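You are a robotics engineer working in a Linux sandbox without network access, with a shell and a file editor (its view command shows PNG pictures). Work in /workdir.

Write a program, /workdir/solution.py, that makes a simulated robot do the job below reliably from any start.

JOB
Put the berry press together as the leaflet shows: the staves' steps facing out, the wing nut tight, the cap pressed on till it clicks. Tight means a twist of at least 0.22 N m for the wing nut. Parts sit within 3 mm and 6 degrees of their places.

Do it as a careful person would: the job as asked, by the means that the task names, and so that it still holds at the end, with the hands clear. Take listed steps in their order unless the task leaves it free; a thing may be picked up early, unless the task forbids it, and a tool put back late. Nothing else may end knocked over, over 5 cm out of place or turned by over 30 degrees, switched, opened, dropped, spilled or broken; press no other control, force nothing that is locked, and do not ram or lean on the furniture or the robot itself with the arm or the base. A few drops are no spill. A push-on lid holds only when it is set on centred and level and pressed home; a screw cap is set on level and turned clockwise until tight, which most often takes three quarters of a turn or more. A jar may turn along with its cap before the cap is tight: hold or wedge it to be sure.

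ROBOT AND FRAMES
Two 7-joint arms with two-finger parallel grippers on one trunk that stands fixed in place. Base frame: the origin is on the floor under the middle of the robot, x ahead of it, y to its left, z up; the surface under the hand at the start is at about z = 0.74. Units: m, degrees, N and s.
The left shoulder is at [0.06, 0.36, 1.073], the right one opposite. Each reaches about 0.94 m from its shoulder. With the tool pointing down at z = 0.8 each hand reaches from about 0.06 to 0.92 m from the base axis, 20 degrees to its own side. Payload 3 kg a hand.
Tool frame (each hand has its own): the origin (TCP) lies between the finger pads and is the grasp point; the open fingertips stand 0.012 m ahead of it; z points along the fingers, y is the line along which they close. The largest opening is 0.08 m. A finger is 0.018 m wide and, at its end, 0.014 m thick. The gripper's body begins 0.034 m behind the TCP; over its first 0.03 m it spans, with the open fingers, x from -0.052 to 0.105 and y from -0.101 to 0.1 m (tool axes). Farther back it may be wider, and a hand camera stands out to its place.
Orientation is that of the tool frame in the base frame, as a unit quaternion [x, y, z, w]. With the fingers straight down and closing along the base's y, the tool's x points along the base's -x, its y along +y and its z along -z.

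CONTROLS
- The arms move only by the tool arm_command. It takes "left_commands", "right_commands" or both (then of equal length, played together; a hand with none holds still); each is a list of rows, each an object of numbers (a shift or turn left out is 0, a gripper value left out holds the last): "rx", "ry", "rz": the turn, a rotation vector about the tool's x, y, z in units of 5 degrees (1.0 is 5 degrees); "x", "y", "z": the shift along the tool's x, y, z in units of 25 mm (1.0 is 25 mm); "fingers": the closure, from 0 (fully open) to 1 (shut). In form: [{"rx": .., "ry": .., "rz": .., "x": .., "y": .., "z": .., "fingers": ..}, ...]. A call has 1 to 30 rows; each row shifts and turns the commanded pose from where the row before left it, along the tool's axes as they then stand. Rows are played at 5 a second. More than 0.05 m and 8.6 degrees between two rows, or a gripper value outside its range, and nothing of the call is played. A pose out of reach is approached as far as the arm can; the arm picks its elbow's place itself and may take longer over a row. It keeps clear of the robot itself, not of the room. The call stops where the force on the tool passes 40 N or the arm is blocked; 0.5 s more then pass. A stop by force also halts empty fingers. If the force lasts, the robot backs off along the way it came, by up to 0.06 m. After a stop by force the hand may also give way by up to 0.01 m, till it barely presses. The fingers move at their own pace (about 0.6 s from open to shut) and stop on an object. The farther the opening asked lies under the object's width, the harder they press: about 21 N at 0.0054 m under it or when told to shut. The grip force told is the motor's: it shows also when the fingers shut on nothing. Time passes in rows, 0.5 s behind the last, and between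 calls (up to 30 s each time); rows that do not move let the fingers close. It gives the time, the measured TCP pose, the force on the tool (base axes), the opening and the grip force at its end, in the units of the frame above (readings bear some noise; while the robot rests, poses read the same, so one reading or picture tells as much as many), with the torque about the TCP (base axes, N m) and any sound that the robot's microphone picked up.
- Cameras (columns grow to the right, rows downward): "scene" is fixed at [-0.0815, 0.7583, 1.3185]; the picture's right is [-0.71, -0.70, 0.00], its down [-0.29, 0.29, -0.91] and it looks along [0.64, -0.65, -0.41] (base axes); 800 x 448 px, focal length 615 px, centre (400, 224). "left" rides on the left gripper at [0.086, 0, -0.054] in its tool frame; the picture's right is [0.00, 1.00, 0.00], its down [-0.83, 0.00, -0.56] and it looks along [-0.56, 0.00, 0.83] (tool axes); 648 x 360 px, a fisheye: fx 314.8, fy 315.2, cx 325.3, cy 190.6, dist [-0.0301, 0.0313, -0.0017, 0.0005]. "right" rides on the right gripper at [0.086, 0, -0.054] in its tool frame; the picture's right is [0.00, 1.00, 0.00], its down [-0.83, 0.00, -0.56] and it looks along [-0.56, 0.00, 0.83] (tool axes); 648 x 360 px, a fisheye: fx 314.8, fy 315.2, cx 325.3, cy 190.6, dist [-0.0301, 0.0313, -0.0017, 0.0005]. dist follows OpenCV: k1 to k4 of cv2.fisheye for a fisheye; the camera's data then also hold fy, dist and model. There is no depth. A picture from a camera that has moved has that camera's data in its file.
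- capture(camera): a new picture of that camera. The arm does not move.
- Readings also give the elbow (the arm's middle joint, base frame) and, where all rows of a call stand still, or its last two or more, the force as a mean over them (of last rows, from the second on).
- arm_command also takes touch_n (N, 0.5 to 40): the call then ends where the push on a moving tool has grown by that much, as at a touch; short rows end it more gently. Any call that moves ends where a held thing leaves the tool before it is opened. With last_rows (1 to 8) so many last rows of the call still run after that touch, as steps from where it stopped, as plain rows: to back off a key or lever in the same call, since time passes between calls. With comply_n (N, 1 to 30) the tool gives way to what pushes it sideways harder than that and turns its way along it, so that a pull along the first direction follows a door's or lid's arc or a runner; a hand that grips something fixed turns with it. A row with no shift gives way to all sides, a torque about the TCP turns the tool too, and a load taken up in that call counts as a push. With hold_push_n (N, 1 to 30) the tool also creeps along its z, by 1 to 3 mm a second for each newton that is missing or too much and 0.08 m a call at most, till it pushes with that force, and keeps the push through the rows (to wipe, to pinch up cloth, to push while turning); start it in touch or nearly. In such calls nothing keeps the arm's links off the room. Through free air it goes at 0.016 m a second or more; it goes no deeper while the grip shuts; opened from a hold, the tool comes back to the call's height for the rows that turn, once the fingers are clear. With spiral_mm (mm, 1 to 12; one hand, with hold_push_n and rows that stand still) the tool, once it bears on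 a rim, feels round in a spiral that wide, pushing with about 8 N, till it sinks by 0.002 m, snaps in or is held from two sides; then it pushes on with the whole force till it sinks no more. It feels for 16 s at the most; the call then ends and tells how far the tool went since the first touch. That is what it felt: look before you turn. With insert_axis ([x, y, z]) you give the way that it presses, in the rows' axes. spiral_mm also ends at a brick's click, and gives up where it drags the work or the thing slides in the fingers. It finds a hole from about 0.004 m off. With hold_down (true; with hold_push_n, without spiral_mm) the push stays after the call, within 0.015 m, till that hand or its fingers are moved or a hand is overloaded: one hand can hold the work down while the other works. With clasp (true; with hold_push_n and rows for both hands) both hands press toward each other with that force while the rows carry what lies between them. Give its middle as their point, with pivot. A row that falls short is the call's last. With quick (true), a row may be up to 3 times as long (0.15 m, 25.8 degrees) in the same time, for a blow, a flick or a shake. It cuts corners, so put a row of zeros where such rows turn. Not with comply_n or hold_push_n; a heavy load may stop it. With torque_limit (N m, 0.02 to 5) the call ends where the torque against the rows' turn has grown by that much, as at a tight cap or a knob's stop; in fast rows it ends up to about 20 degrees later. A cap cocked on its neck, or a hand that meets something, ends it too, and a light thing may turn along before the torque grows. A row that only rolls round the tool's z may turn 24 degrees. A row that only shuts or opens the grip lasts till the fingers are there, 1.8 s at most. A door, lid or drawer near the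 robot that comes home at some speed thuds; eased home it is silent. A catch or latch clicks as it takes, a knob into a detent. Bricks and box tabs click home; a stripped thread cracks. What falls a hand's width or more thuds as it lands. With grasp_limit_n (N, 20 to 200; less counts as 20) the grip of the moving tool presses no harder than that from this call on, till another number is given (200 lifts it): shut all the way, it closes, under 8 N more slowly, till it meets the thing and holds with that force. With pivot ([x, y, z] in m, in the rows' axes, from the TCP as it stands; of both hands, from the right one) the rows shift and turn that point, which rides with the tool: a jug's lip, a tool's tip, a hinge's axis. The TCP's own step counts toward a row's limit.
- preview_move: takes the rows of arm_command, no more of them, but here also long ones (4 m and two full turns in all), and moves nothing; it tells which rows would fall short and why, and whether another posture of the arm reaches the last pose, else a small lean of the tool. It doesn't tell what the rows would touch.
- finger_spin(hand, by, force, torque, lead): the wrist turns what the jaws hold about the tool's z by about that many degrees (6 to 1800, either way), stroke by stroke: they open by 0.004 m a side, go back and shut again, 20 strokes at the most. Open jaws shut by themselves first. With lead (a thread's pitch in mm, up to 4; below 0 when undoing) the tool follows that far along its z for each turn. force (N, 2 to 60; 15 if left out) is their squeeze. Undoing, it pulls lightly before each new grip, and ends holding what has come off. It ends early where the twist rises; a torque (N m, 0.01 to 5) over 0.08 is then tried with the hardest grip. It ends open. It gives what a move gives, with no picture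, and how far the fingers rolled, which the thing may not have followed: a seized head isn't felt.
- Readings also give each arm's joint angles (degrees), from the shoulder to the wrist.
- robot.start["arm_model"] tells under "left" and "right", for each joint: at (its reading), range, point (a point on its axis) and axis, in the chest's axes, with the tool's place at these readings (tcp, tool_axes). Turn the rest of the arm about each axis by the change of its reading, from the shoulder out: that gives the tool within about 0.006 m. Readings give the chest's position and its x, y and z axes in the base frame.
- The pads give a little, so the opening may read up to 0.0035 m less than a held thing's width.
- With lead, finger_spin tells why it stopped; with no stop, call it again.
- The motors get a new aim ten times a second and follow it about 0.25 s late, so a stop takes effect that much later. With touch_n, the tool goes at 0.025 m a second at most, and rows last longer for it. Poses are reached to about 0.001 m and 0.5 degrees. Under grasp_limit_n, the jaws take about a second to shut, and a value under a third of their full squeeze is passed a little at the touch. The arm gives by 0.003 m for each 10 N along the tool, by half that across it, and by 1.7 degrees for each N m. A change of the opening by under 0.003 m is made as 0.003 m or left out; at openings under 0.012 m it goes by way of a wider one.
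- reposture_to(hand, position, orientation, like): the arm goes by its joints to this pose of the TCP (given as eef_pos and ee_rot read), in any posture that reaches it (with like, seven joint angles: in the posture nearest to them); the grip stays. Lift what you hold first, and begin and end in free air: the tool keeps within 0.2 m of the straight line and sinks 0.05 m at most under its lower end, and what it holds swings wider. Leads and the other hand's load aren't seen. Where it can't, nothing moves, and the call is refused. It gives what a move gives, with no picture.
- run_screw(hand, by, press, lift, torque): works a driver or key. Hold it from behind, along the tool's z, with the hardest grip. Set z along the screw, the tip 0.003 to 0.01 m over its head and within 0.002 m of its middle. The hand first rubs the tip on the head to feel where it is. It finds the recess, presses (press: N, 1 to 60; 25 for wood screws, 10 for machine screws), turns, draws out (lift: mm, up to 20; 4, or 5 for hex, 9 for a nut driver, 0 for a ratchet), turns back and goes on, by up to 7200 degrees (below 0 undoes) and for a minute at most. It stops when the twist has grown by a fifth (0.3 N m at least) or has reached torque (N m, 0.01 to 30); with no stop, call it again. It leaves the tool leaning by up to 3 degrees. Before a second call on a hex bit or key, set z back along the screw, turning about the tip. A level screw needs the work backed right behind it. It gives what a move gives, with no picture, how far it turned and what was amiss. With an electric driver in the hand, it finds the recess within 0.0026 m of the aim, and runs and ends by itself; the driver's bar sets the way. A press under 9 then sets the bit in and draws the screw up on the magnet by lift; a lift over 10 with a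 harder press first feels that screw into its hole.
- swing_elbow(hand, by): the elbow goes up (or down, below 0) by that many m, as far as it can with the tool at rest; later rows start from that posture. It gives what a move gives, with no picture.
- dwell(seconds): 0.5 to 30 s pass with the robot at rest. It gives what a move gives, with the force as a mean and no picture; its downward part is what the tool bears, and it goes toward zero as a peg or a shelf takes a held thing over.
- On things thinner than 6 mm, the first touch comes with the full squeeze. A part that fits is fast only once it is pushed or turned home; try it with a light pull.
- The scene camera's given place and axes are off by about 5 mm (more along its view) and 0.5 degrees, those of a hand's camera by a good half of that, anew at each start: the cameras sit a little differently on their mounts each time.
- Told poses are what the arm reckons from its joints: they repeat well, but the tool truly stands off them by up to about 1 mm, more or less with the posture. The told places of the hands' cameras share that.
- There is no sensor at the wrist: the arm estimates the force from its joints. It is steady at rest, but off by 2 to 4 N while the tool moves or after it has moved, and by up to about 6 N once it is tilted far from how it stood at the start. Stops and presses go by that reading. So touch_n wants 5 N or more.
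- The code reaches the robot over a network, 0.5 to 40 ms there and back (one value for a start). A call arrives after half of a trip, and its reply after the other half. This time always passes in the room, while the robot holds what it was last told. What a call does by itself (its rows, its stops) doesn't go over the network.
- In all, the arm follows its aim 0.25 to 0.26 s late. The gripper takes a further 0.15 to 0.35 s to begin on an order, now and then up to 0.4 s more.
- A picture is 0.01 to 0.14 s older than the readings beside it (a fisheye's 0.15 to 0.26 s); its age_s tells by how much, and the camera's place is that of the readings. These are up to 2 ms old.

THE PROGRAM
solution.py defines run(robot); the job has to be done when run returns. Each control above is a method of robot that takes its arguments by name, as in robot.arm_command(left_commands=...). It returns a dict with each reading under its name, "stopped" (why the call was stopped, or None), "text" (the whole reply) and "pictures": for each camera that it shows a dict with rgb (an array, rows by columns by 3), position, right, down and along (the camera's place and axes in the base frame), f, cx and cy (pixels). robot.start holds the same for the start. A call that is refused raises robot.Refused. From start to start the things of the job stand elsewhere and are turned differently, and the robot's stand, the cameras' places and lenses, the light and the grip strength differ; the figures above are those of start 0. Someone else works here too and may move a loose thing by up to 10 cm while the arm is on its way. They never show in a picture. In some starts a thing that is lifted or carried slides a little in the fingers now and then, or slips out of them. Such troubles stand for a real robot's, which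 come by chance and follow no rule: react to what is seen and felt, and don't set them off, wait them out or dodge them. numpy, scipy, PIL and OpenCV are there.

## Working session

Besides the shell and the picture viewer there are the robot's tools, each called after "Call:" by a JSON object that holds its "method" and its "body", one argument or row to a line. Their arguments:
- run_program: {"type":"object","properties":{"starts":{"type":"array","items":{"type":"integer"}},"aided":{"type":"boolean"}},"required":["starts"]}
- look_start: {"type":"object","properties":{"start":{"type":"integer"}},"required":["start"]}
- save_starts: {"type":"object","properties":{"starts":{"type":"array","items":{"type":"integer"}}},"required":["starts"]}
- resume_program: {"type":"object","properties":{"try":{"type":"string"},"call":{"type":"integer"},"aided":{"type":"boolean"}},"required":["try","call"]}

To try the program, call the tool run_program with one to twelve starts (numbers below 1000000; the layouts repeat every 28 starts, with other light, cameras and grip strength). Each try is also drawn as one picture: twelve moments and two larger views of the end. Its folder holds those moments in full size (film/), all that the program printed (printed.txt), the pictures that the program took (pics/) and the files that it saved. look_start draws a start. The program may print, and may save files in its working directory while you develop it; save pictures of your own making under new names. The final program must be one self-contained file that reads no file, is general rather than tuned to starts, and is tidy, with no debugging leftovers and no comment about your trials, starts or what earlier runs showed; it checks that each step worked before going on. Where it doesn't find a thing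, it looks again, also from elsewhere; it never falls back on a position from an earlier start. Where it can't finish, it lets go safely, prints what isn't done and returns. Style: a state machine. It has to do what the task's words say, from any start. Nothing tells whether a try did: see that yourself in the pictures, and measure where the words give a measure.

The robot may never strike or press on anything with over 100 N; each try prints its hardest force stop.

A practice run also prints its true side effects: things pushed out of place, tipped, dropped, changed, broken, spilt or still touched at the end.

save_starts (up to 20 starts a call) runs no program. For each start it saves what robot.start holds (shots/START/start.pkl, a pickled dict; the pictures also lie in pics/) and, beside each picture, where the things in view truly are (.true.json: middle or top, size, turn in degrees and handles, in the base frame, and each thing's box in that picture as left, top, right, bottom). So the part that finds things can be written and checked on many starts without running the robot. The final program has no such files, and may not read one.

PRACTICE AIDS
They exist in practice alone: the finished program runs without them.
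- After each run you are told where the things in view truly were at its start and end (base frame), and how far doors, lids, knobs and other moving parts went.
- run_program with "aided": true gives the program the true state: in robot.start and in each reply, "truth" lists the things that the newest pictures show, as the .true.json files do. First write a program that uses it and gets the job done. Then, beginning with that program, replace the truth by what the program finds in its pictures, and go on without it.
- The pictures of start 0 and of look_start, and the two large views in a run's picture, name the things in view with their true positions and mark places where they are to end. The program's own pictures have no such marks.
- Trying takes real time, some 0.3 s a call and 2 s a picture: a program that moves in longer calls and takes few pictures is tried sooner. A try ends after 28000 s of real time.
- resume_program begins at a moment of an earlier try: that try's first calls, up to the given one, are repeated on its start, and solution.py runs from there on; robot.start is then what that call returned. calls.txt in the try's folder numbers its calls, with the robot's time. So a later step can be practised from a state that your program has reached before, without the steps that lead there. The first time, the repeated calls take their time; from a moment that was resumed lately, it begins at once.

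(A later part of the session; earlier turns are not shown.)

Call:
{"method": "run_program", "body": {
  "starts": [220,221,222,223,224,225,226,227]
}}

```text
start 220: the program ran to its end; ended at 1142 s after 478 calls; force stops 0; side effects: none; picture: runs/048_start220/film.png
truly, at the start (base frame, m): socket ring middle [0.463, -0.31, 0.752], turned 111.0 degrees; oak stave middle [0.646, 0.289, 0.787], turned 176.0 degrees; oak stave middle [0.643, 0.435, 0.787], turned -17.0 degrees; oak stave middle [0.832, 0.253, 0.787], turned 121.0 degrees; oak stave middle [0.399, 0.03, 0.787], turned -154.0 degrees; oak stave middle [0.643, 0.062, 0.787], turned 115.0 degrees; oak stave middle [0.82, 0.02, 0.787], turned -17.0 degrees; oak stave middle [0.813, -0.114, 0.787], turned 86.0 degrees; oak stave middle [0.566, 0.116, 0.787], turned -129.0 degrees; top hoop middle [0.716, -0.334, 0.749], turned 101.0 degrees; pressing plate middle [0.531, -0.048, 0.766], turned 76.0 degrees; spacer block middle [0.702, 0.403, 0.752], turned 17.0 degrees; spacer block middle [0.642, 0.205, 0.752], turned -19.0 degrees; thrust washer middle [0.796, -0.182, 0.744], turned -14.0 degrees; wing nut middle [0.54, -0.513, 0.75], turned -131.0 degrees; spindle cap middle [0.647, -0.492, 0.749], turned 174.0 degrees
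truly, at the end (base frame, m): socket ring middle [0.68, -0.05, 0.787], turned -180.0 degrees; oak stave middle [0.641, -0.011, 0.826], turned 135.0 degrees; oak stave middle [0.719, -0.011, 0.826], turned 45.0 degrees; oak stave middle [0.72, -0.089, 0.826], turned -45.0 degrees; oak stave middle [0.625, -0.051, 0.826], turned -180.0 degrees; oak stave middle [0.736, -0.05, 0.826], turned 1.0 degrees; oak stave middle [0.68, -0.105, 0.826], turned -90.0 degrees; oak stave middle [0.68, 0.005, 0.826], turned 91.0 degrees; oak stave middle [0.641, -0.09, 0.826], turned -135.0 degrees; top hoop middle [0.68, -0.051, 0.861], turned 90.0 degrees; pressing plate middle [0.68, -0.051, 0.809], turned 150.0 degrees; spacer block middle [0.68, -0.049, 0.871], turned -24.0 degrees; spacer block middle [0.68, -0.05, 0.847], turned -47.0 degrees; thrust washer middle [0.679, -0.05, 0.887], turned -74.0 degrees; wing nut middle [0.68, -0.05, 0.901], turned -116.0 degrees; spindle cap middle [0.68, -0.05, 0.922], turned -141.0 degrees
carry: the part slipped out of the fingers
grasp: the fingers didn't close on the spacer
The press is together.

start 221: the program ran to its end; ended at 912 s after 372 calls; force stops 0; side effects: none; picture: runs/048_start221/film.png
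truly, at the start (base frame, m): socket ring middle [0.391, -0.098, 0.752], turned -63.0 degrees; oak stave middle [0.565, -0.039, 0.787], turned -172.0 degrees; oak stave middle [0.861, 0.29, 0.787], turned 120.0 degrees; oak stave middle [0.769, 0.069, 0.787], turned -106.0 degrees; oak stave middle [0.623, 0.159, 0.787], turned 169.0 degrees; oak stave middle [0.628, 0.344, 0.787], turned -57.0 degrees; oak stave middle [0.821, 0.218, 0.787], turned 103.0 degrees; oak stave middle [0.424, 0.283, 0.787], turned 34.0 degrees; oak stave middle [0.505, 0.127, 0.787], turned 9.0 degrees; top hoop middle [0.788, -0.406, 0.749], turned -55.0 degrees; pressing plate middle [0.527, 0.265, 0.766], turned 156.0 degrees; spacer block middle [0.701, 0.461, 0.752], turned 71.0 degrees; spacer block middle [0.612, 0.468, 0.752], turned -66.0 degrees; thrust washer middle [0.568, -0.269, 0.744], turned 139.0 degrees; wing nut middle [0.579, -0.411, 0.75], turned -72.0 degrees; spindle cap middle [0.779, -0.236, 0.749], turned 71.0 degrees
truly, at the end (base frame, m): socket ring middle [0.679, 0.0, 0.787], turned -90.0 degrees; oak stave middle [0.64, -0.04, 0.826], turned -135.0 degrees; oak stave middle [0.641, 0.039, 0.827], turned 135.0 degrees; oak stave middle [0.719, -0.039, 0.826], turned -44.0 degrees; oak stave middle [0.68, 0.055, 0.827], turned 90.0 degrees; oak stave middle [0.735, 0.001, 0.827], turned 0.0 degrees; oak stave middle [0.624, 0.0, 0.826], turned -180.0 degrees; oak stave middle [0.68, -0.055, 0.826], turned -90.0 degrees; oak stave middle [0.719, 0.039, 0.826], turned 46.0 degrees; top hoop middle [0.68, -0.001, 0.861], turned 90.0 degrees; pressing plate middle [0.68, 0.0, 0.809], turned 130.0 degrees; spacer block middle [0.68, 0.0, 0.847], turned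 41.0 degrees; spacer block middle [0.68, 0.0, 0.871], turned -107.0 degrees; thrust washer middle [0.68, 0.0, 0.887], turned 139.0 degrees; wing nut middle [0.68, 0.0, 0.901], turned -107.0 degrees; spindle cap middle [0.68, 0.0, 0.922], turned 87.0 degrees
The press is together.

start 222: the program ran to its end; ended at 1541 s after 647 calls; force stops 0; side effects: none; picture: runs/048_start222/film.png
truly, at the start (base frame, m): socket ring middle [0.468, -0.203, 0.752], turned -111.0 degrees; oak stave middle [0.838, 0.198, 0.787], turned 36.0 degrees; oak stave middle [0.524, -0.007, 0.787], turned -43.0 degrees; oak stave middle [0.811, 0.014, 0.787], turned 90.0 degrees; oak stave middle [0.594, 0.24, 0.787], turned -123.0 degrees; oak stave middle [0.629, 0.1, 0.787], turned -127.0 degrees; oak stave middle [0.652, 0.326, 0.787], turned -93.0 degrees; oak stave middle [0.716, 0.026, 0.787], turned 164.0 degrees; oak stave middle [0.696, -0.212, 0.787], turned -173.0 degrees; top hoop middle [0.763, -0.447, 0.749], turned 2.0 degrees; pressing plate middle [0.509, 0.367, 0.766], turned 63.0 degrees; spacer block middle [0.455, 0.198, 0.752], turned -62.0 degrees; spacer block middle [0.829, 0.311, 0.752], turned -158.0 degrees; thrust washer middle [0.467, -0.471, 0.744], turned 119.0 degrees; wing nut middle [0.565, -0.358, 0.75], turned 66.0 degrees; spindle cap middle [0.78, -0.304, 0.749], turned 18.0 degrees
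truly, at the end (base frame, m): socket ring middle [0.68, -0.101, 0.787], turned -45.0 degrees; oak stave middle [0.68, -0.155, 0.827], turned -90.0 degrees; oak stave middle [0.72, -0.14, 0.826], turned -45.0 degrees; oak stave middle [0.68, -0.045, 0.826], turned 90.0 degrees; oak stave middle [0.641, -0.14, 0.827], turned -134.0 degrees; oak stave middle [0.641, -0.061, 0.826], turned 135.0 degrees; oak stave middle [0.72, -0.062, 0.826], turned 45.0 degrees; oak stave middle [0.625, -0.1, 0.826], turned 180.0 degrees; oak stave middle [0.735, -0.101, 0.826], turned 0.0 degrees; top hoop middle [0.681, -0.1, 0.861], turned 90.0 degrees; pressing plate middle [0.68, -0.101, 0.809], turned 30.0 degrees; spacer block middle [0.68, -0.1, 0.847], turned -75.0 degrees; spacer block middle [0.68, -0.099, 0.871], turned 162.0 degrees; thrust washer middle [0.68, -0.1, 0.887], turned 135.0 degrees; wing nut middle [0.68, -0.1, 0.901], turned 61.0 degrees; spindle cap middle [0.68, -0.1, 0.924], turned 54.0 degrees
carry: the part slipped out of the fingers
reach_down: the hand met something over the socket ring
carry: the arm fell short of its aim
carry: the part slipped out of the fingers
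check: the stave isn't seen in its place
The press is together.

start 223: the program ran to its end; ended at 931 s after 370 calls; force stops 0; side effects: none; picture: runs/048_start223/film.png
truly, at the start (base frame, m): socket ring middle [0.496, -0.177, 0.752], turned -139.0 degrees; oak stave middle [0.794, 0.044, 0.787], turned 129.0 degrees; oak stave middle [0.626, 0.161, 0.787], turned 107.0 degrees; oak stave middle [0.49, -0.058, 0.757], turned 99.0 degrees; oak stave middle [0.488, 0.01, 0.787], turned 68.0 degrees; oak stave middle [0.744, 0.084, 0.787], turned -103.0 degrees; oak stave middle [0.557, 0.088, 0.787], turned -58.0 degrees; oak stave middle [0.57, 0.381, 0.787], turned -92.0 degrees; oak stave middle [0.619, 0.294, 0.787], turned 155.0 degrees; top hoop middle [0.819, -0.365, 0.749], turned -132.0 degrees; pressing plate middle [0.447, 0.126, 0.766], turned 16.0 degrees; spacer block middle [0.85, 0.249, 0.752], turned -131.0 degrees; spacer block middle [0.699, 0.397, 0.752], turned 29.0 degrees; thrust washer middle [0.669, -0.563, 0.744], turned -57.0 degrees; wing nut middle [0.605, -0.461, 0.75], turned -134.0 degrees; spindle cap middle [0.644, -0.294, 0.749], turned -179.0 degrees
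truly, at the end (base frame, m): socket ring middle [0.68, -0.05, 0.787], turned -90.0 degrees; oak stave middle [0.681, 0.006, 0.827], turned 90.0 degrees; oak stave middle [0.719, -0.089, 0.826], turned -45.0 degrees; oak stave middle [0.625, -0.049, 0.826], turned 179.0 degrees; oak stave middle [0.719, -0.011, 0.826], turned 45.0 degrees; oak stave middle [0.736, -0.05, 0.827], turned 0.0 degrees; oak stave middle [0.641, -0.089, 0.826], turned -135.0 degrees; oak stave middle [0.68, -0.105, 0.827], turned -90.0 degrees; oak stave middle [0.642, -0.01, 0.827], turned 135.0 degrees; top hoop middle [0.681, -0.051, 0.861], turned -90.0 degrees; pressing plate middle [0.68, -0.05, 0.809], turned 22.0 degrees; spacer block middle [0.68, -0.05, 0.847], turned 176.0 degrees; spacer block middle [0.68, -0.049, 0.871], turned -11.0 degrees; thrust washer middle [0.68, -0.051, 0.887], turned -27.0 degrees; wing nut middle [0.68, -0.05, 0.901], turned -120.0 degrees; spindle cap middle [0.68, -0.05, 0.922], turned -164.0 degrees
The press is together.

start 224: the program ran to its end; ended at 952 s after 378 calls; force stops 0; side effects: none; picture: runs/048_start224/film.png
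truly, at the start (base frame, m): socket ring middle [0.56, -0.305, 0.752], turned -166.0 degrees; oak stave middle [0.667, 0.504, 0.787], turned -9.0 degrees; oak stave middle [0.522, 0.37, 0.787], turned 137.0 degrees; oak stave middle [0.607, 0.316, 0.787], turned -87.0 degrees; oak stave middle [0.44, 0.362, 0.787], turned 178.0 degrees; oak stave middle [0.762, 0.141, 0.787], turned 115.0 degrees; oak stave middle [0.82, 0.226, 0.787], turned -51.0 degrees; oak stave middle [0.558, 0.087, 0.787], turned -135.0 degrees; oak stave middle [0.833, 0.298, 0.787], turned 135.0 degrees; top hoop middle [0.756, -0.132, 0.749], turned -64.0 degrees; pressing plate middle [0.616, 0.23, 0.766], turned -90.0 degrees; spacer block middle [0.483, 0.221, 0.752], turned -73.0 degrees; spacer block middle [0.621, 0.408, 0.752], turned 150.0 degrees; thrust washer middle [0.772, -0.328, 0.744], turned -21.0 degrees; wing nut middle [0.826, -0.42, 0.75], turned -157.0 degrees; spindle cap middle [0.53, -0.018, 0.749], turned -145.0 degrees
truly, at the end (base frame, m): socket ring middle [0.68, 0.05, 0.787], turned -90.0 degrees; oak stave middle [0.641, 0.011, 0.826], turned -135.0 degrees; oak stave middle [0.719, 0.089, 0.826], turned 45.0 degrees; oak stave middle [0.72, 0.011, 0.826], turned -45.0 degrees; oak stave middle [0.735, 0.05, 0.826], turned 0.0 degrees; oak stave middle [0.64, 0.089, 0.826], turned 135.0 degrees; oak stave middle [0.624, 0.05, 0.826], turned -180.0 degrees; oak stave middle [0.68, -0.006, 0.826], turned -90.0 degrees; oak stave middle [0.68, 0.105, 0.826], turned 90.0 degrees; top hoop middle [0.68, 0.051, 0.861], turned -90.0 degrees; pressing plate middle [0.68, 0.051, 0.809], turned -120.0 degrees; spacer block middle [0.68, 0.05, 0.847], turned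 -102.0 degrees; spacer block middle [0.679, 0.05, 0.871], turned 110.0 degrees; thrust washer middle [0.68, 0.049, 0.887], turned -20.0 degrees; wing nut middle [0.68, 0.05, 0.901], turned -107.0 degrees; spindle cap middle [0.68, 0.05, 0.922], turned -112.0 degrees
The press is together.

start 225: the program ran to its end; ended at 1479 s after 623 calls; force stops 0; side effects: pressed on wall porch west with the arm or base; picture: runs/048_start225/film.png
truly, at the start (base frame, m): socket ring middle [0.452, 0.011, 0.752], turned -157.0 degrees; oak stave middle [0.865, 0.441, 0.787], turned -163.0 degrees; oak stave middle [0.565, 0.192, 0.787], turned 115.0 degrees; oak stave middle [0.725, 0.21, 0.787], turned -28.0 degrees; oak stave middle [0.78, 0.194, 0.787], turned 120.0 degrees; oak stave middle [0.649, 0.342, 0.787], turned -88.0 degrees; oak stave middle [0.587, 0.299, 0.787], turned -108.0 degrees; oak stave middle [0.586, 0.465, 0.787], turned 58.0 degrees; oak stave middle [0.823, 0.12, 0.787], turned 115.0 degrees; top hoop middle [0.733, -0.16, 0.749], turned 158.0 degrees; pressing plate middle [0.426, 0.319, 0.766], turned 80.0 degrees; spacer block middle [0.516, 0.448, 0.752], turned 26.0 degrees; spacer block middle [0.716, 0.521, 0.752], turned 16.0 degrees; thrust washer middle [0.757, -0.354, 0.744], turned 32.0 degrees; wing nut middle [0.82, 0.011, 0.75], turned 17.0 degrees; spindle cap middle [0.6, -0.372, 0.749], turned 98.0 degrees
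truly, at the end (base frame, m): socket ring middle [0.68, 0.1, 0.787], turned -135.0 degrees; oak stave middle [0.641, 0.061, 0.826], turned -135.0 degrees; oak stave middle [0.625, 0.101, 0.826], turned 180.0 degrees; oak stave middle [0.719, 0.061, 0.826], turned -45.0 degrees; oak stave middle [0.72, 0.139, 0.826], turned 45.0 degrees; oak stave middle [0.736, 0.1, 0.826], turned 0.0 degrees; oak stave middle [0.68, 0.044, 0.827], turned -91.0 degrees; oak stave middle [0.681, 0.156, 0.826], turned 90.0 degrees; oak stave middle [0.641, 0.14, 0.826], turned 135.0 degrees; top hoop middle [0.679, 0.1, 0.861], turned 89.0 degrees; pressing plate middle [0.68, 0.1, 0.809], turned 22.0 degrees; spacer block middle [0.681, 0.099, 0.847], turned -3.0 degrees; spacer block middle [0.68, 0.1, 0.871], turned 0.0 degrees; thrust washer middle [0.68, 0.1, 0.887], turned 33.0 degrees; wing nut middle [0.68, 0.1, 0.901], turned 101.0 degrees; spindle cap middle [0.68, 0.1, 0.922], turned -66.0 degrees
carry: the part slipped out of the fingers
carry: the part slipped out of the fingers
carry: the part slipped out of the fingers
press_cap: stopped in row 28 (right hand): the arm was blocked (forearm on something outside); the commanded pose is now the measured one
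survey: stopped in row 4 (right hand): the arm was blocked; the commanded pose is now the measured one
survey: stopped in row 3 (right hand): the arm was blocked (forearm on something outside); the commanded pose is now the measured one
survey: stopped in row 2 (right hand): the arm was blocked; the commanded pose is now the measured one
survey: stopped in row 4 (right hand): the arm was blocked (forearm on something outside); the commanded pose is now the measured one
survey: stopped in row 5 (right hand): the arm was blocked (forearm on something outside); the commanded pose is now the measured one
survey: stopped in row 4 (right hand): the arm was blocked (forearm on something outside); the commanded pose is now the measured one
survey: stopped in row 4 (right hand): the arm was blocked (forearm on something outside); the commanded pose is now the measured one
survey: stopped in row 5 (right hand): the arm was blocked (forearm on something outside); the commanded pose is now the measured one
survey: stopped in row 4 (right hand): the arm was blocked; the commanded pose is now the measured one
survey: stopped in row 5 (right hand): the arm was blocked (forearm on something outside); the commanded pose is now the measured one
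survey: stopped in row 5 (right hand): the arm was blocked (forearm on something outside); the commanded pose is now the measured one
survey: stopped in row 4 (right hand): the arm was blocked (forearm on something outside); the commanded pose is now the measured one
The press is together.

start 226: the program ran to its end; ended at 933 s after 374 calls; force stops 0; side effects: none; picture: runs/048_start226/film.png
truly, at the start (base frame, m): socket ring middle [0.563, -0.075, 0.752], turned -88.0 degrees; oak stave middle [0.537, 0.293, 0.787], turned -55.0 degrees; oak stave middle [0.462, 0.288, 0.787], turned -126.0 degrees; oak stave middle [0.678, 0.314, 0.787], turned -64.0 degrees; oak stave middle [0.854, 0.307, 0.787], turned 111.0 degrees; oak stave middle [0.806, 0.532, 0.787], turned 145.0 degrees; oak stave middle [0.814, 0.204, 0.787], turned -137.0 degrees; oak stave middle [0.564, 0.198, 0.787], turned -106.0 degrees; oak stave middle [0.843, 0.143, 0.787], turned -165.0 degrees; top hoop middle [0.749, -0.11, 0.749], turned -61.0 degrees; pressing plate middle [0.563, 0.073, 0.766], turned 67.0 degrees; spacer block middle [0.599, 0.554, 0.752], turned 41.0 degrees; spacer block middle [0.883, 0.476, 0.752], turned 126.0 degrees; thrust washer middle [0.677, -0.357, 0.744], turned 153.0 degrees; wing nut middle [0.605, -0.367, 0.75], turned -63.0 degrees; spindle cap middle [0.631, -0.297, 0.749], turned 87.0 degrees
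truly, at the end (base frame, m): socket ring middle [0.73, 0.1, 0.787], turned 0.0 degrees; oak stave middle [0.675, 0.1, 0.826], turned -180.0 degrees; oak stave middle [0.785, 0.101, 0.827], turned 0.0 degrees; oak stave middle [0.769, 0.14, 0.827], turned 45.0 degrees; oak stave middle [0.691, 0.139, 0.826], turned 135.0 degrees; oak stave middle [0.729, 0.156, 0.827], turned 90.0 degrees; oak stave middle [0.77, 0.061, 0.827], turned -45.0 degrees; oak stave middle [0.691, 0.061, 0.826], turned -135.0 degrees; oak stave middle [0.731, 0.045, 0.826], turned -89.0 degrees; top hoop middle [0.729, 0.099, 0.861], turned -90.0 degrees; pressing plate middle [0.731, 0.099, 0.809], turned 57.0 degrees; spacer block middle [0.73, 0.1, 0.871], turned 16.0 degrees; spacer block middle [0.73, 0.1, 0.847], turned 81.0 degrees; thrust washer middle [0.73, 0.101, 0.887], turned 153.0 degrees; wing nut middle [0.73, 0.1, 0.901], turned -145.0 degrees; spindle cap middle [0.73, 0.1, 0.922], turned 71.0 degrees
The press is together.

start 227: the program ran to its end; ended at 923 s after 375 calls; force stops 0; side effects: none; picture: runs/048_start227/film.png
truly, at the start (base frame, m): socket ring middle [0.529, -0.302, 0.752], turned 26.0 degrees; oak stave middle [0.526, 0.232, 0.787], turned 4.0 degrees; oak stave middle [0.635, 0.169, 0.787], turned 164.0 degrees; oak stave middle [0.454, 0.277, 0.787], turned 147.0 degrees; oak stave middle [0.646, -0.195, 0.787], turned -18.0 degrees; oak stave middle [0.75, 0.357, 0.787], turned 69.0 degrees; oak stave middle [0.612, 0.221, 0.787], turned -69.0 degrees; oak stave middle [0.793, -0.005, 0.787], turned 148.0 degrees; oak stave middle [0.772, 0.081, 0.787], turned -115.0 degrees; top hoop middle [0.885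, -0.361, 0.749], turned -13.0 degrees; pressing plate middle [0.454, -0.129, 0.766], turned -140.0 degrees; spacer block middle [0.641, 0.438, 0.752], turned 114.0 degrees; spacer block middle [0.467, 0.403, 0.752], turned 140.0 degrees; thrust washer middle [0.6, -0.501, 0.744], turned 56.0 degrees; wing nut middle [0.78, -0.172, 0.75], turned 136.0 degrees; spindle cap middle [0.72, -0.5, 0.749], turned 130.0 degrees
truly, at the end (base frame, m): socket ring middle [0.68, -0.05, 0.787], turned 90.0 degrees; oak stave middle [0.68, -0.105, 0.826], turned -90.0 degrees; oak stave middle [0.72, -0.011, 0.826], turned 45.0 degrees; oak stave middle [0.625, -0.05, 0.826], turned 180.0 degrees; oak stave middle [0.736, -0.05, 0.826], turned 0.0 degrees; oak stave middle [0.642, -0.011, 0.827], turned 135.0 degrees; oak stave middle [0.719, -0.09, 0.826], turned -45.0 degrees; oak stave middle [0.681, 0.005, 0.826], turned 90.0 degrees; oak stave middle [0.641, -0.089, 0.826], turned -135.0 degrees; top hoop middle [0.681, -0.051, 0.861], turned 90.0 degrees; pressing plate middle [0.68, -0.05, 0.809], turned -139.0 degrees; spacer block middle [0.68, -0.05, 0.871], turned 85.0 degrees; spacer block middle [0.68, -0.05, 0.847], turned 100.0 degrees; thrust washer middle [0.68, -0.05, 0.887], turned 71.0 degrees; wing nut middle [0.68, -0.05, 0.901], turned 68.0 degrees; spindle cap middle [0.68, -0.05, 0.922], turned 174.0 degrees
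The press is together.
```

```bash
cd /workdir; ls; ls runs/048_start225; tail -40 runs/048_start225/printed.txt; wc -l src/*
```

```text
__pycache__
build.sh
cal30.pkl
camlib.py
cases.py
col.pkl
col1.py
dev.py
devwrap.py
e1.py
e2.py
ed.py
ends_final.png
ex.py
ex2.py
ex3.py
ex4.py
final_041.py
final_047.py
flip.py
g1.py
g2.py
geo.py
lg.sh
lib.py
m1.py
m2.py
m3.py
m4.py
m5.pkl
m5b.pkl
m5c.pkl
mont.py
nut_exp.py
o.png
o1.txt
o2.txt
off.py
pics
pm.py
pull.py
rec.py
replay.py
res.py
res2.py
res3.py
runs
sab.py
sab2.py
sab3.py
shots
solution.py
src
src_024
src_027
src_028
src_030
src_032
src_038
src_041
src_047
start0
t1.py
t10.py
t11.py
t12.py
t13.py
t14.py
t15.py
t16.py
t17.py
t18.py
t19.py
t2.py
t20.py
t20_027_start31.pkl
t20_027_start37.pkl
t21.py
t22.py
t23.py
t24.py
t25.py
t26.py
t26_new_a.pkl
t26_new_b.pkl
t26_old_a.pkl
t26_old_b.pkl
t27.py
t28.py
t29.py
t3.py
t30.py
t31.py
t32.py
t33.py
t34.py
t35.py
t36.py
t37.py
t38.py
t39.py
t4.py
t40.py
t41.py
t42.py
t43.py
t44.py
t45.py
t46.py
t47.py
t48.py
t49.py
t5.py
t50.py
t51.py
t6.py
t7.py
t8.py
t9.py
tl.py
v1.py
v2.py
v3.py
v4.py
v5.py
v6.py
v7.py
v8.py
v9.py
w1.py
w10.py
w11.py
w12.py
w2.py
w3.py
w4.py
w5.py
w6.py
w7.py
w8.py
w9.py
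wont.py
world30.pkl
world32.pkl
world34.pkl
world36.pkl
world38.pkl
world40.pkl
world42.pkl
world44.pkl
world49.pkl
world50.pkl
world52.pkl
world55.pkl
calls.txt
film
film.png
pics
printed.txt
solution.py
carry: the part slipped out of the fingers
carry: the part slipped out of the fingers
carry: the part slipped out of the fingers
press_cap: stopped in row 28 (right hand): the arm was blocked (forearm on something outside); the commanded pose is now the measured one
survey: stopped in row 4 (right hand): the arm was blocked; the commanded pose is now the measured one
survey: stopped in row 3 (right hand): the arm was blocked (forearm on something outside); the commanded pose is now the measured one
survey: stopped in row 2 (right hand): the arm was blocked; the commanded pose is now the measured one
survey: stopped in row 4 (right hand): the arm was blocked (forearm on something outside); the commanded pose is now the measured one
survey: stopped in row 5 (right hand): the arm was blocked (forearm on something outside); the commanded pose is now the measured one
survey: stopped in row 4 (right hand): the arm was blocked (forearm on something outside); the commanded pose is now the measured one
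survey: stopped in row 4 (right hand): the arm was blocked (forearm on something outside); the commanded pose is now the measured one
survey: stopped in row 5 (right hand): the arm was blocked (forearm on something outside); the commanded pose is now the measured one
survey: stopped in row 4 (right hand): the arm was blocked; the commanded pose is now the measured one
survey: stopped in row 5 (right hand): the arm was blocked (forearm on something outside); the commanded pose is now the measured one
survey: stopped in row 5 (right hand): the arm was blocked (forearm on something outside); the commanded pose is now the measured one
survey: stopped in row 4 (right hand): the arm was blocked (forearm on something outside); the commanded pose is now the measured one
The press is together.
    96 src/a_head.py
   105 src/b_shape.py
   120 src/c_chain.py
   108 src/d_kinds.py
   270 src/e_view.py
   204 src/f_find.py
   104 src/g_room.py
   328 src/h_plan.py
   154 src/i_arm.py
   609 src/j_job.py
  2098 total
```

View /workdir/runs/048_start225/film.png

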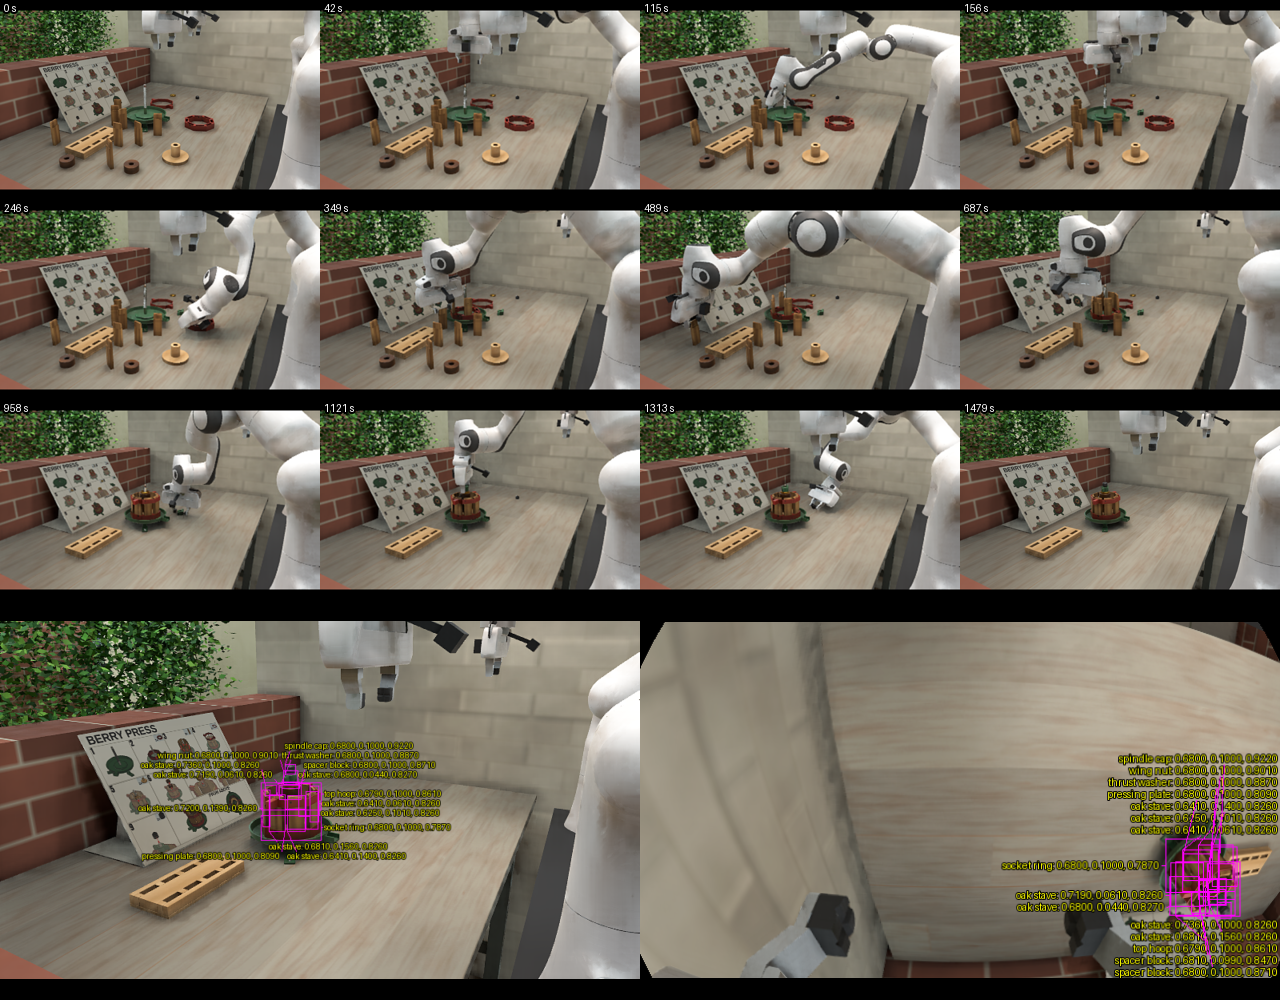

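```bash
cd /workdir; wc -l runs/048_start225/calls.txt; tail -130 runs/048_start225/calls.txt | cut -c1-200
```

```text
623 runs/048_start225/calls.txt
494 1217.5 s arm_command
495 1218.7 s arm_command
496 1221.8 s arm_command
497 1225.9 s arm_command
498 1227.2 s arm_command
499 1227.3 s capture
500 1230.6 s arm_command
501 1230.6 s capture
502 1233.9 s arm_command
503 1233.9 s capture
504 1237.2 s arm_command
505 1237.3 s capture
506 1240.4 s arm_command
507 1240.4 s capture
508 1242.8 s arm_command
509 1242.9 s capture
510 1245.3 s arm_command
511 1245.3 s capture
512 1247.8 s arm_command
513 1247.8 s capture
514 1250.2 s arm_command
515 1250.3 s capture
516 1252.5 s arm_command
517 1254.0 s reposture_to
518 1259.9 s arm_command
519 1260.0 s capture
520 1263.3 s arm_command
521 1263.3 s capture
522 1266.6 s arm_command
523 1266.6 s capture
524 1269.9 s arm_command
525 1269.9 s capture
526 1272.6 s arm_command
527 1272.7 s capture
528 1275.1 s arm_command
529 1275.2 s capture
530 1277.6 s arm_command
531 1277.6 s capture
532 1280.0 s arm_command
533 1280.1 s capture
534 1282.5 s arm_command
535 1282.5 s capture
536 1299.0 s arm_command
537 1300.6 s reposture_to
538 1305.8 s arm_command
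539 1307.0 s arm_command
540 1307.0 s capture
541 1313.3 s arm_command
542 1314.4 s arm_command
543 1321.4 s arm_command
544 1327.9 s arm_command
545 1327.9 s capture
546 1330.3 s arm_command
547 1330.3 s capture
548 1333.3 s arm_command
549 1333.3 s capture
550 1334.6 s arm_command
551 1336.4 s arm_command
552 1336.4 s capture
553 1343.5 s arm_command
554 1344.5 s arm_command
555 1348.1 s arm_command
556 1349.1 s arm_command
557 1350.2 s arm_command
558 1351.3 s arm_command
559 1353.7 s arm_command
560 1354.8 s arm_command
561 1357.5 s arm_command
562 1358.7 s arm_command
563 1360.9 s arm_command
564 1362.0 s arm_command
565 1365.1 s arm_command
566 1366.3 s arm_command
567 1369.4 s arm_command
568 1370.8 s arm_command
569 1373.6 s arm_command
570 1375.2 s arm_command
571 1377.0 s reposture_to
572 1379.6 s arm_command
573 1381.1 s arm_command
574 1383.1 s reposture_to
575 1385.4 s arm_command
576 1390.8 s reposture_to
577 1396.7 s arm_command
578 1396.7 s capture
579 1400.0 s arm_command
580 1400.1 s capture
581 1403.4 s arm_command
582 1403.4 s capture
583 1406.7 s arm_command
584 1406.7 s capture
585 1409.8 s arm_command
586 1409.8 s capture
587 1412.3 s arm_command
588 1412.3 s capture
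589 1414.8 s arm_command
590 1414.8 s capture
591 1417.2 s arm_command
592 1417.2 s capture
593 1419.7 s arm_command
594 1419.7 s capture
595 1422.0 s arm_command
596 1423.3 s reposture_to
597 1429.2 s arm_command
598 1429.2 s capture
599 1432.5 s arm_command
600 1432.5 s capture
601 1435.8 s arm_command
602 1435.8 s capture
603 1439.2 s arm_command
604 1439.2 s capture
605 1441.9 s arm_command
606 1441.9 s capture
607 1444.4 s arm_command
608 1444.4 s capture
609 1446.9 s arm_command
610 1446.9 s capture
611 1449.3 s arm_command
612 1449.4 s capture
613 1451.8 s arm_command
614 1451.8 s capture
615 1463.9 s arm_command
616 1465.2 s arm_command
617 1469.0 s arm_command
618 1471.2 s arm_command
619 1472.5 s arm_command
620 1474.2 s arm_command
621 1475.5 s arm_command
622 1475.5 s capture
623 1479.3 s arm_command
```

```bash
cd /workdir; cat src/a_head.py src/g_room.py src/i_arm.py
```

```text
"""Puts the berry press together as its leaflet shows.

The hand cameras are calibrated on the press's base, and every part is found by fitting its shape to the pictures.
A state machine takes the parts in the leaflet's order: find, pick, carry, fit, check.
"""
import itertools
import re

import cv2
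import numpy as np
from scipy import ndimage
from scipy.spatial import cKDTree
from scipy.spatial.transform import Rotation

MM = 0.001
TABLE_Z = 0.74
UP = np.array([0.0, 0.0, 1.0])


# ---------------------------------------------------------------- poses (4 x 4 matrices)

def turn(axis, degrees):
    return Rotation.from_euler(axis, degrees, degrees=True).as_matrix()


def pose(position=(0, 0, 0), axes=None):
    matrix = np.eye(4)
    matrix[:3, 3] = position
    if axes is not None:
        matrix[:3, :3] = axes
    return matrix


def flat_pose(x, y, z, yaw=0.0):
    return pose((x, y, z), turn("z", yaw))


def twist(six):
    """The pose for a shift (m) and a rotation vector (rad)."""
    return pose(six[:3], Rotation.from_rotvec(six[3:]).as_matrix())


def inverse(matrix):
    axes = matrix[:3, :3].T
    return pose(-axes @ matrix[:3, 3], axes)


def apply(matrix, points):
    return np.asarray(points, float) @ matrix[:3, :3].T + matrix[:3, 3]


def apply_each(matrices, points):
    return points @ matrices[:, :3, :3].transpose(0, 2, 1) + matrices[:, None, :3, 3]


def shifted(matrix, shift):
    return pose(matrix[:3, 3] + shift, matrix[:3, :3])


def raised(matrices, rise):
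    matrices = matrices.copy()
    matrices[..., 2, 3] += rise
    return matrices


def backed(tool, way):
    return tool @ pose((0, 0, -way))


def heading(degrees):
    return turn("z", degrees)[:, 0]


def yaw_of(matrix):
    return float(np.degrees(np.arctan2(matrix[1, 0], matrix[0, 0])))


def tilt_of(matrix):
    return float(np.degrees(np.arccos(np.clip(matrix[2, 2], -1, 1))))


def angle_between(a, b):
    return float(np.degrees(np.arccos(np.clip((np.trace(a[:3, :3].T @ b[:3, :3]) - 1) / 2, -1, 1))))


def wrap(degrees, period=360.0):
    return (degrees + period / 2) % period - period / 2


def norm(vectors):
    return np.linalg.norm(vectors, axis=-1)


def unit(vectors):
    return vectors / (norm(vectors)[..., None] + 1e-12)


# ---------------------------------------------------------------- keeping clear

FULL_OPENING = 80 * MM
TIGHTEST = 2.2 * MM  # the least room that is planned for
SCRAPING = 0.5 * MM  # the least room that is put up with
OVER_LOOSE = TABLE_Z + STAVE.shape.corners[:, 2].max()


def hand_boxes(opening):
    """The hand's half at y > 0 as boxes (low corner, high corner) in the tool frame; the fingertip comes first."""
    jaw = opening / 2 / MM
    return np.array([
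        [(-9, jaw, -8), (9, jaw + 14, 12)],
        [(-10, jaw + 2, -16), (10, jaw + 21, -8)],
        [(-12, jaw, -35), (12, jaw + 27, -16)],
        [(-16, -1, -40), (16, 101, -34.5)],
        [(-21, -1, -95), (21, 102, -40)],
        [(-52, -1, -80), (-20, 18, -45)],
        [(20, -1, -125), (70, 22, -64)],
        [(70, -1, -100), (96, 30, -48)],
        [(96, -1, -100), (107, 30, -56)],
        [(-52, -1, -240), (52, 52, -95)],
        [(-75, -1, -180), (75, 75, -120)]]) * MM


class Room:
    """The things that the hand, its load and the arm have to keep clear of."""

    AMPLE = 25 * MM

    def __init__(self, things):
        self.points = np.concatenate([np.empty((0, 3)), *(apply(thing.where, thing.kind.cloud) for thing in things)])
        self.berths = np.concatenate([[], *(np.full(len(thing.kind.cloud), thing.kind.berth) for thing in things)])
        self.tree = cKDTree(self.points)

    def gap_to(self, where, boxes, near, mirrored=False):
        local = apply(inverse(where), self.points[near])
        if mirrored:
            local[:, 1] = abs(local[:, 1])
        close = box_gaps(local, np.array([[boxes[:, 0].min(0), boxes[:, 1].max(0)]])) < self.AMPLE + self.berths[near]
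        return (box_gaps(local[close], boxes) - self.berths[near][close]).min(initial=self.AMPLE)

    def clearance(self, tools, opening, load=None, floor=TABLE_Z):
        """The room left round the hand at each tool pose. The load is a thing whose pose is given in the tool frame."""
        places, boxes = tools[:, :3, 3], hand_boxes(opening)
        near = np.flatnonzero(box_gaps(self.points, np.array([[places.min(0), places.max(0) + 0.1 * UP]])) < 0.22)
        gaps = np.array([self.gap_to(tool, boxes, near, mirrored=True) for tool in tools] if len(near) else self.AMPLE)
        if load is not None:
            gaps = np.minimum(gaps, [self.gap_to(tool @ load.where, load.kind.shape.bounds, near) for tool in tools])
            gaps = np.minimum(gaps, places[:, 2] + (tools[:, 2, :3] @ load.corners.T).min(1) - floor)
        slopes = np.column_stack([tools[:, 2, 0], -abs(tools[:, 2, 1]), tools[:, 2, 2]])[:, None]
        heights = places[:, 2:] + np.minimum(slopes * boxes[:, 0], slopes * boxes[:, 1]).sum(2) - floor
        if floor == TABLE_Z:
            heights[:, 0] = np.where(heights[:, 0] > 0.7 * MM, self.AMPLE, 0)
        return np.minimum(gaps, heights.min(1))

    def clears_arm(self, chain, postures):
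        """Whether the forearm, which bulges inward toward the wrist, is clear in all the postures."""
        _, joints, axes = chain.forward(postures)
        forearm, inward = np.linspace(joints[:, 3], joints[:, 4], 7), -np.sign(chain.shoulder[1]) * axes[:, 5]
        links = np.concatenate([forearm, forearm[3:] + 0.08 * inward]).reshape(-1, 3)
        return min(self.tree.query(links, distance_upper_bound=0.1)[0].min(), links[:, 2].min() - TABLE_Z) > 0.072


def column(tool, rises):
    return np.array([raised(tool, rise) for rise in rises])


def arcs(start, end, winding):
    """Ways from one pose to another: straight first, then bowed upward, drawn toward the robot, the tool righted."""
    line = np.concatenate([start[None], path_between(start, end, winding)])
    yield line
    line = np.concatenate([start[None], path_between(start, end, winding, int(1.5 * len(line)) + 8)])
    swell = np.sin(np.linspace(0, np.pi, len(line)))[:, None]
    righting = np.cross(line[:, :3, 2], -UP)
    for back, right, rise in itertools.product((0, 0.1, 0.2), (0, 1), (0, 0.04, 0.08, 0.14)):
        if norm(righting).max() > 0.3 or not right:
            way = line.copy()
            way[:, :3, 3] += swell * (-back, 0, 0) + swell * (2 - swell) * rise * UP
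            way[:, :3, :3] = Rotation.from_rotvec(right * swell * righting).as_matrix() @ line[:, :3, :3]
            yield way


def find_route(chain, joints, start, end, room, opening, load=None, over=0.0, slack=0.0):
    """Poses up and across to a clear place over the end, and the posture at the end itself; None if there is no way.

    That place is at least so far over the end, and the joints keep so much slack. The way across stays over the
    tallest of the loose parts, since these may have been moved.
    """
    winding = chain.winding(joints, start, end)
    columns = [column(start, np.arange(0, 0.25, 0.008)), column(end, np.arange(over, 0.25, 0.008))]
    gaps = [room.clearance(poses, opening, load, OVER_LOOSE) for poses in columns]
    for wanted in (18 * MM, 7 * MM):
        first, last = (poses[np.argmax(gap >= wanted + 2 * MM)] for poses, gap in zip(columns, gaps))
        up, down = path_between(start, first, step=0.03), path_between(last, end, step=0.03)
        for across in arcs(first, last, winding):
            if any(room.clearance(poses, opening, load, OVER_LOOSE).min() < wanted for poses in (across[::3], across)):
                continue
            postures, misses = (v[0] for v in chain.follow(joints[None], np.concatenate([up, across, down])[None]))
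            least = min(slack, chain.slack(joints) - 1)
            if misses.max() < MM and chain.slack(postures).min() > least and room.clears_arm(chain, postures):
                return np.concatenate([up, across]), postures[-1]
    return None

# ---------------------------------------------------------------- moving an arm

ROW_KEYS = ("x", "y", "z", "rx", "ry", "rz")
MOST_ROWS = 30
TOUCH_N = 8


class Mishap(Exception):
    """A step didn't go as planned."""


class Slip(Mishap):
    """The fingers lost what they held."""


class Arm:
    """One arm with its camera. Aim is the pose that it was last told to take."""

    def __init__(self, robot, side):
        self.robot, self.side, self.reading = robot, side, robot.start
        chest = pose(robot.start["chest position"], np.transpose(robot.start["chest axes"]))
        self.chain, self.camera = Chain(robot.start["arm_model"][side], chest), Camera()
        self.sign = np.sign(self.chain.shoulder[1])
        self.home = pose((0.36, 0.42 * self.sign, 1.12), DOWN)
        self.home_joints = self.chain.reach(self.home[None])[0][0]
        self.aim, self.holding = self.tool, False

    @property
    def tool(self):
        axes = Rotation.from_quat(self.reading[f"{self.side}_ee_rot"]).as_matrix()
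        return pose(self.reading[f"{self.side}_eef_pos"], axes)

    @property
    def joints(self):
        return np.array(self.reading[f"{self.side}_joint angles"])

    @property
    def opening(self):
        return self.reading[f"{self.side}_opening"]

    def look(self):
        picture = self.robot.capture(camera=self.side)["pictures"][self.side]
        return View(picture, self.camera, self.tool, self.opening)

    def play(self, poses, opening=None, rest=0, **stop_at):
        """Takes the tool through the poses and rests some rows. Returns whether it was stopped as asked."""
        rows = []
        for where in poses:
            for part_way in path_between(self.aim, where, step=0.049, degrees=8.4):
                step = inverse(self.aim) @ part_way
                shift, spin = step[:3, 3].round(4), Rotation.from_matrix(step[:3, :3]).as_rotvec(degrees=True).round(2)
                self.aim = self.aim @ twist(np.r_[shift, np.radians(spin)])
                rows.append(dict(zip(ROW_KEYS, np.r_[shift / (25 * MM), spin / 5].tolist())))
        rows += [{"x": 0.0} for _ in range(rest)]
        if opening is not None:
            rows[0]["fingers"] = float(1 - opening / FULL_OPENING)
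        aim = self.aim
        for first in range(0, len(rows), MOST_ROWS):
            self.aim = self.tool
            self.reading = self.robot.arm_command(**{f"{self.side}_commands": rows[first:first + MOST_ROWS]}, **stop_at)
            self.aim, why = self.tool, self.reading["stopped"]
            if why and "left the tool" in why:
                self.holding = False
                raise Slip("the part slipped out of the fingers")
            if why and ("blocked" in why or not stop_at):
                raise Mishap(why)
            if why:
                return True
        if not stop_at and (norm(self.tool[:3, 3] - aim[:3, 3]) > 10 * MM or angle_between(self.tool, aim) > 4):
            raise Mishap("the arm fell short of its aim")
        self.aim = aim
        return False

    def set_fingers(self, opening):
        self.play([], opening, rest=1)
        self.holding = self.holding and opening == 0

    def settle(self):
        """After a stop the aim is known only roughly; a free tool shows where it is."""
        if norm(self.tool[:3, 3] - self.aim[:3, 3]) > MM or angle_between(self.tool, self.aim) > 0.5:
            self.aim = self.tool

    def travel(self, end, room, opening, load=None, over=0.0):
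        """Goes by a clear way to a place over the end pose; empty fingers take the opening once they are lifted."""
        self.settle()
        route = find_route(self.chain, self.joints, self.tool, end, room, max(opening, self.opening), load, over)
        if route is None:
            raise Mishap("there is no clear way")
        self.play(route[0], rest=2)
        self.settle()
        if load is None and abs(self.opening - opening) > 3 * MM:
            self.set_fingers(opening)

    def rise(self, height, lead=0.0):
        """Draws back along the fingers by the lead, and goes up."""
        entry = backed(self.aim, lead)
        self.play([*path_between(self.aim, entry, step=0.012), *path_between(entry, raised(entry, height), step=0.02)],
                  rest=2)

    def feel_down(self, end, step=0.02, lead=0.0):
        """Lines up over the end pose and goes down to it or to a touch. Returns by how much it stopped short."""
        entry = backed(end, lead)
        over = raised(entry, max(0.0, self.aim[2, 3] - entry[2, 3]))
        poses = [*path_between(self.aim, over, step=0.01, degrees=3), over, *path_between(over, entry, step=step),
                 *path_between(entry, end, step=step)]
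        self.play(poses, rest=2, touch_n=TOUCH_N)
        return self.tool[2, 3] - end[2, 3]

    def drag(self, shift):
        """Presses on what lies just under the fingertips, slides it along by the shift and lifts off."""
        self.feel_down(raised(self.aim, -10 * MM), step=1.5 * MM)
        pressed = raised(self.aim, -1.5 * MM)
        self.play([pressed, *path_between(pressed, shifted(pressed, shift), step=6 * MM)], rest=1)
        self.back_off(0.0, 50 * MM)

    def back_off(self, inward, upward):
        """Draws the hand toward the shoulder and up, as far as nothing is in the way."""
        shift = inward * unit((self.chain.shoulder - self.aim[:3, 3]) * (1, 1, 0)) + upward * UP
        self.play(path_between(self.aim, shifted(self.aim, shift), step=0.02), rest=2, touch_n=2 * TOUCH_N)
        self.aim = self.tool

    def twist(self, poses, torque):
        """Rolls through the poses. Returns whether what the fingers hold stalled them, or they slid off it."""
        try:
            return self.play(poses, torque_limit=torque)
        except Slip:
            return True

    def park(self, room):
        """Goes home, clear of the bench, and brings the elbow back up."""
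        if norm(self.tool[:3, 3] - self.home[:3, 3]) > 0.01:
            self.travel(self.home, room, FULL_OPENING)
        if abs(self.joints - self.home_joints).max() > 15:
            self.reading = self.robot.reposture_to(
                hand=self.side, position=self.home[:3, 3].tolist(),
                orientation=Rotation.from_matrix(DOWN).as_quat().tolist(), like=self.home_joints.tolist())
            self.aim = self.home

    def within_reach(self, where):
        """The pose, drawn toward the shoulder as far as it has to be."""
        toward = unit((self.chain.shoulder - where[:3, 3]) * (1, 1, 0))
        poses = np.array([shifted(where, toward * way) for way in np.arange(0, 0.3, 0.02)])
        return poses[np.argmax(self.chain.strain(poses) < 4)]

    def yaw_near(self, yaw):
        """The upright tool's yaw, within half a turn of the given one."""
        return yaw + wrap(spin_between(pose(axes=DOWN), self.tool) - yaw)

    def middle_yaw(self, point):
        """The yaw of the tool at a point that leaves the wrist free to roll either way."""
        yaws = np.arange(-180, 180, 5)
        joints = self.chain.reach(np.array([pose(point, tool_axes(yaw)) for yaw in yaws]))[0]
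        return yaws[abs(joints[:, 6] - self.chain.limits[6].mean()).argmin()]
```

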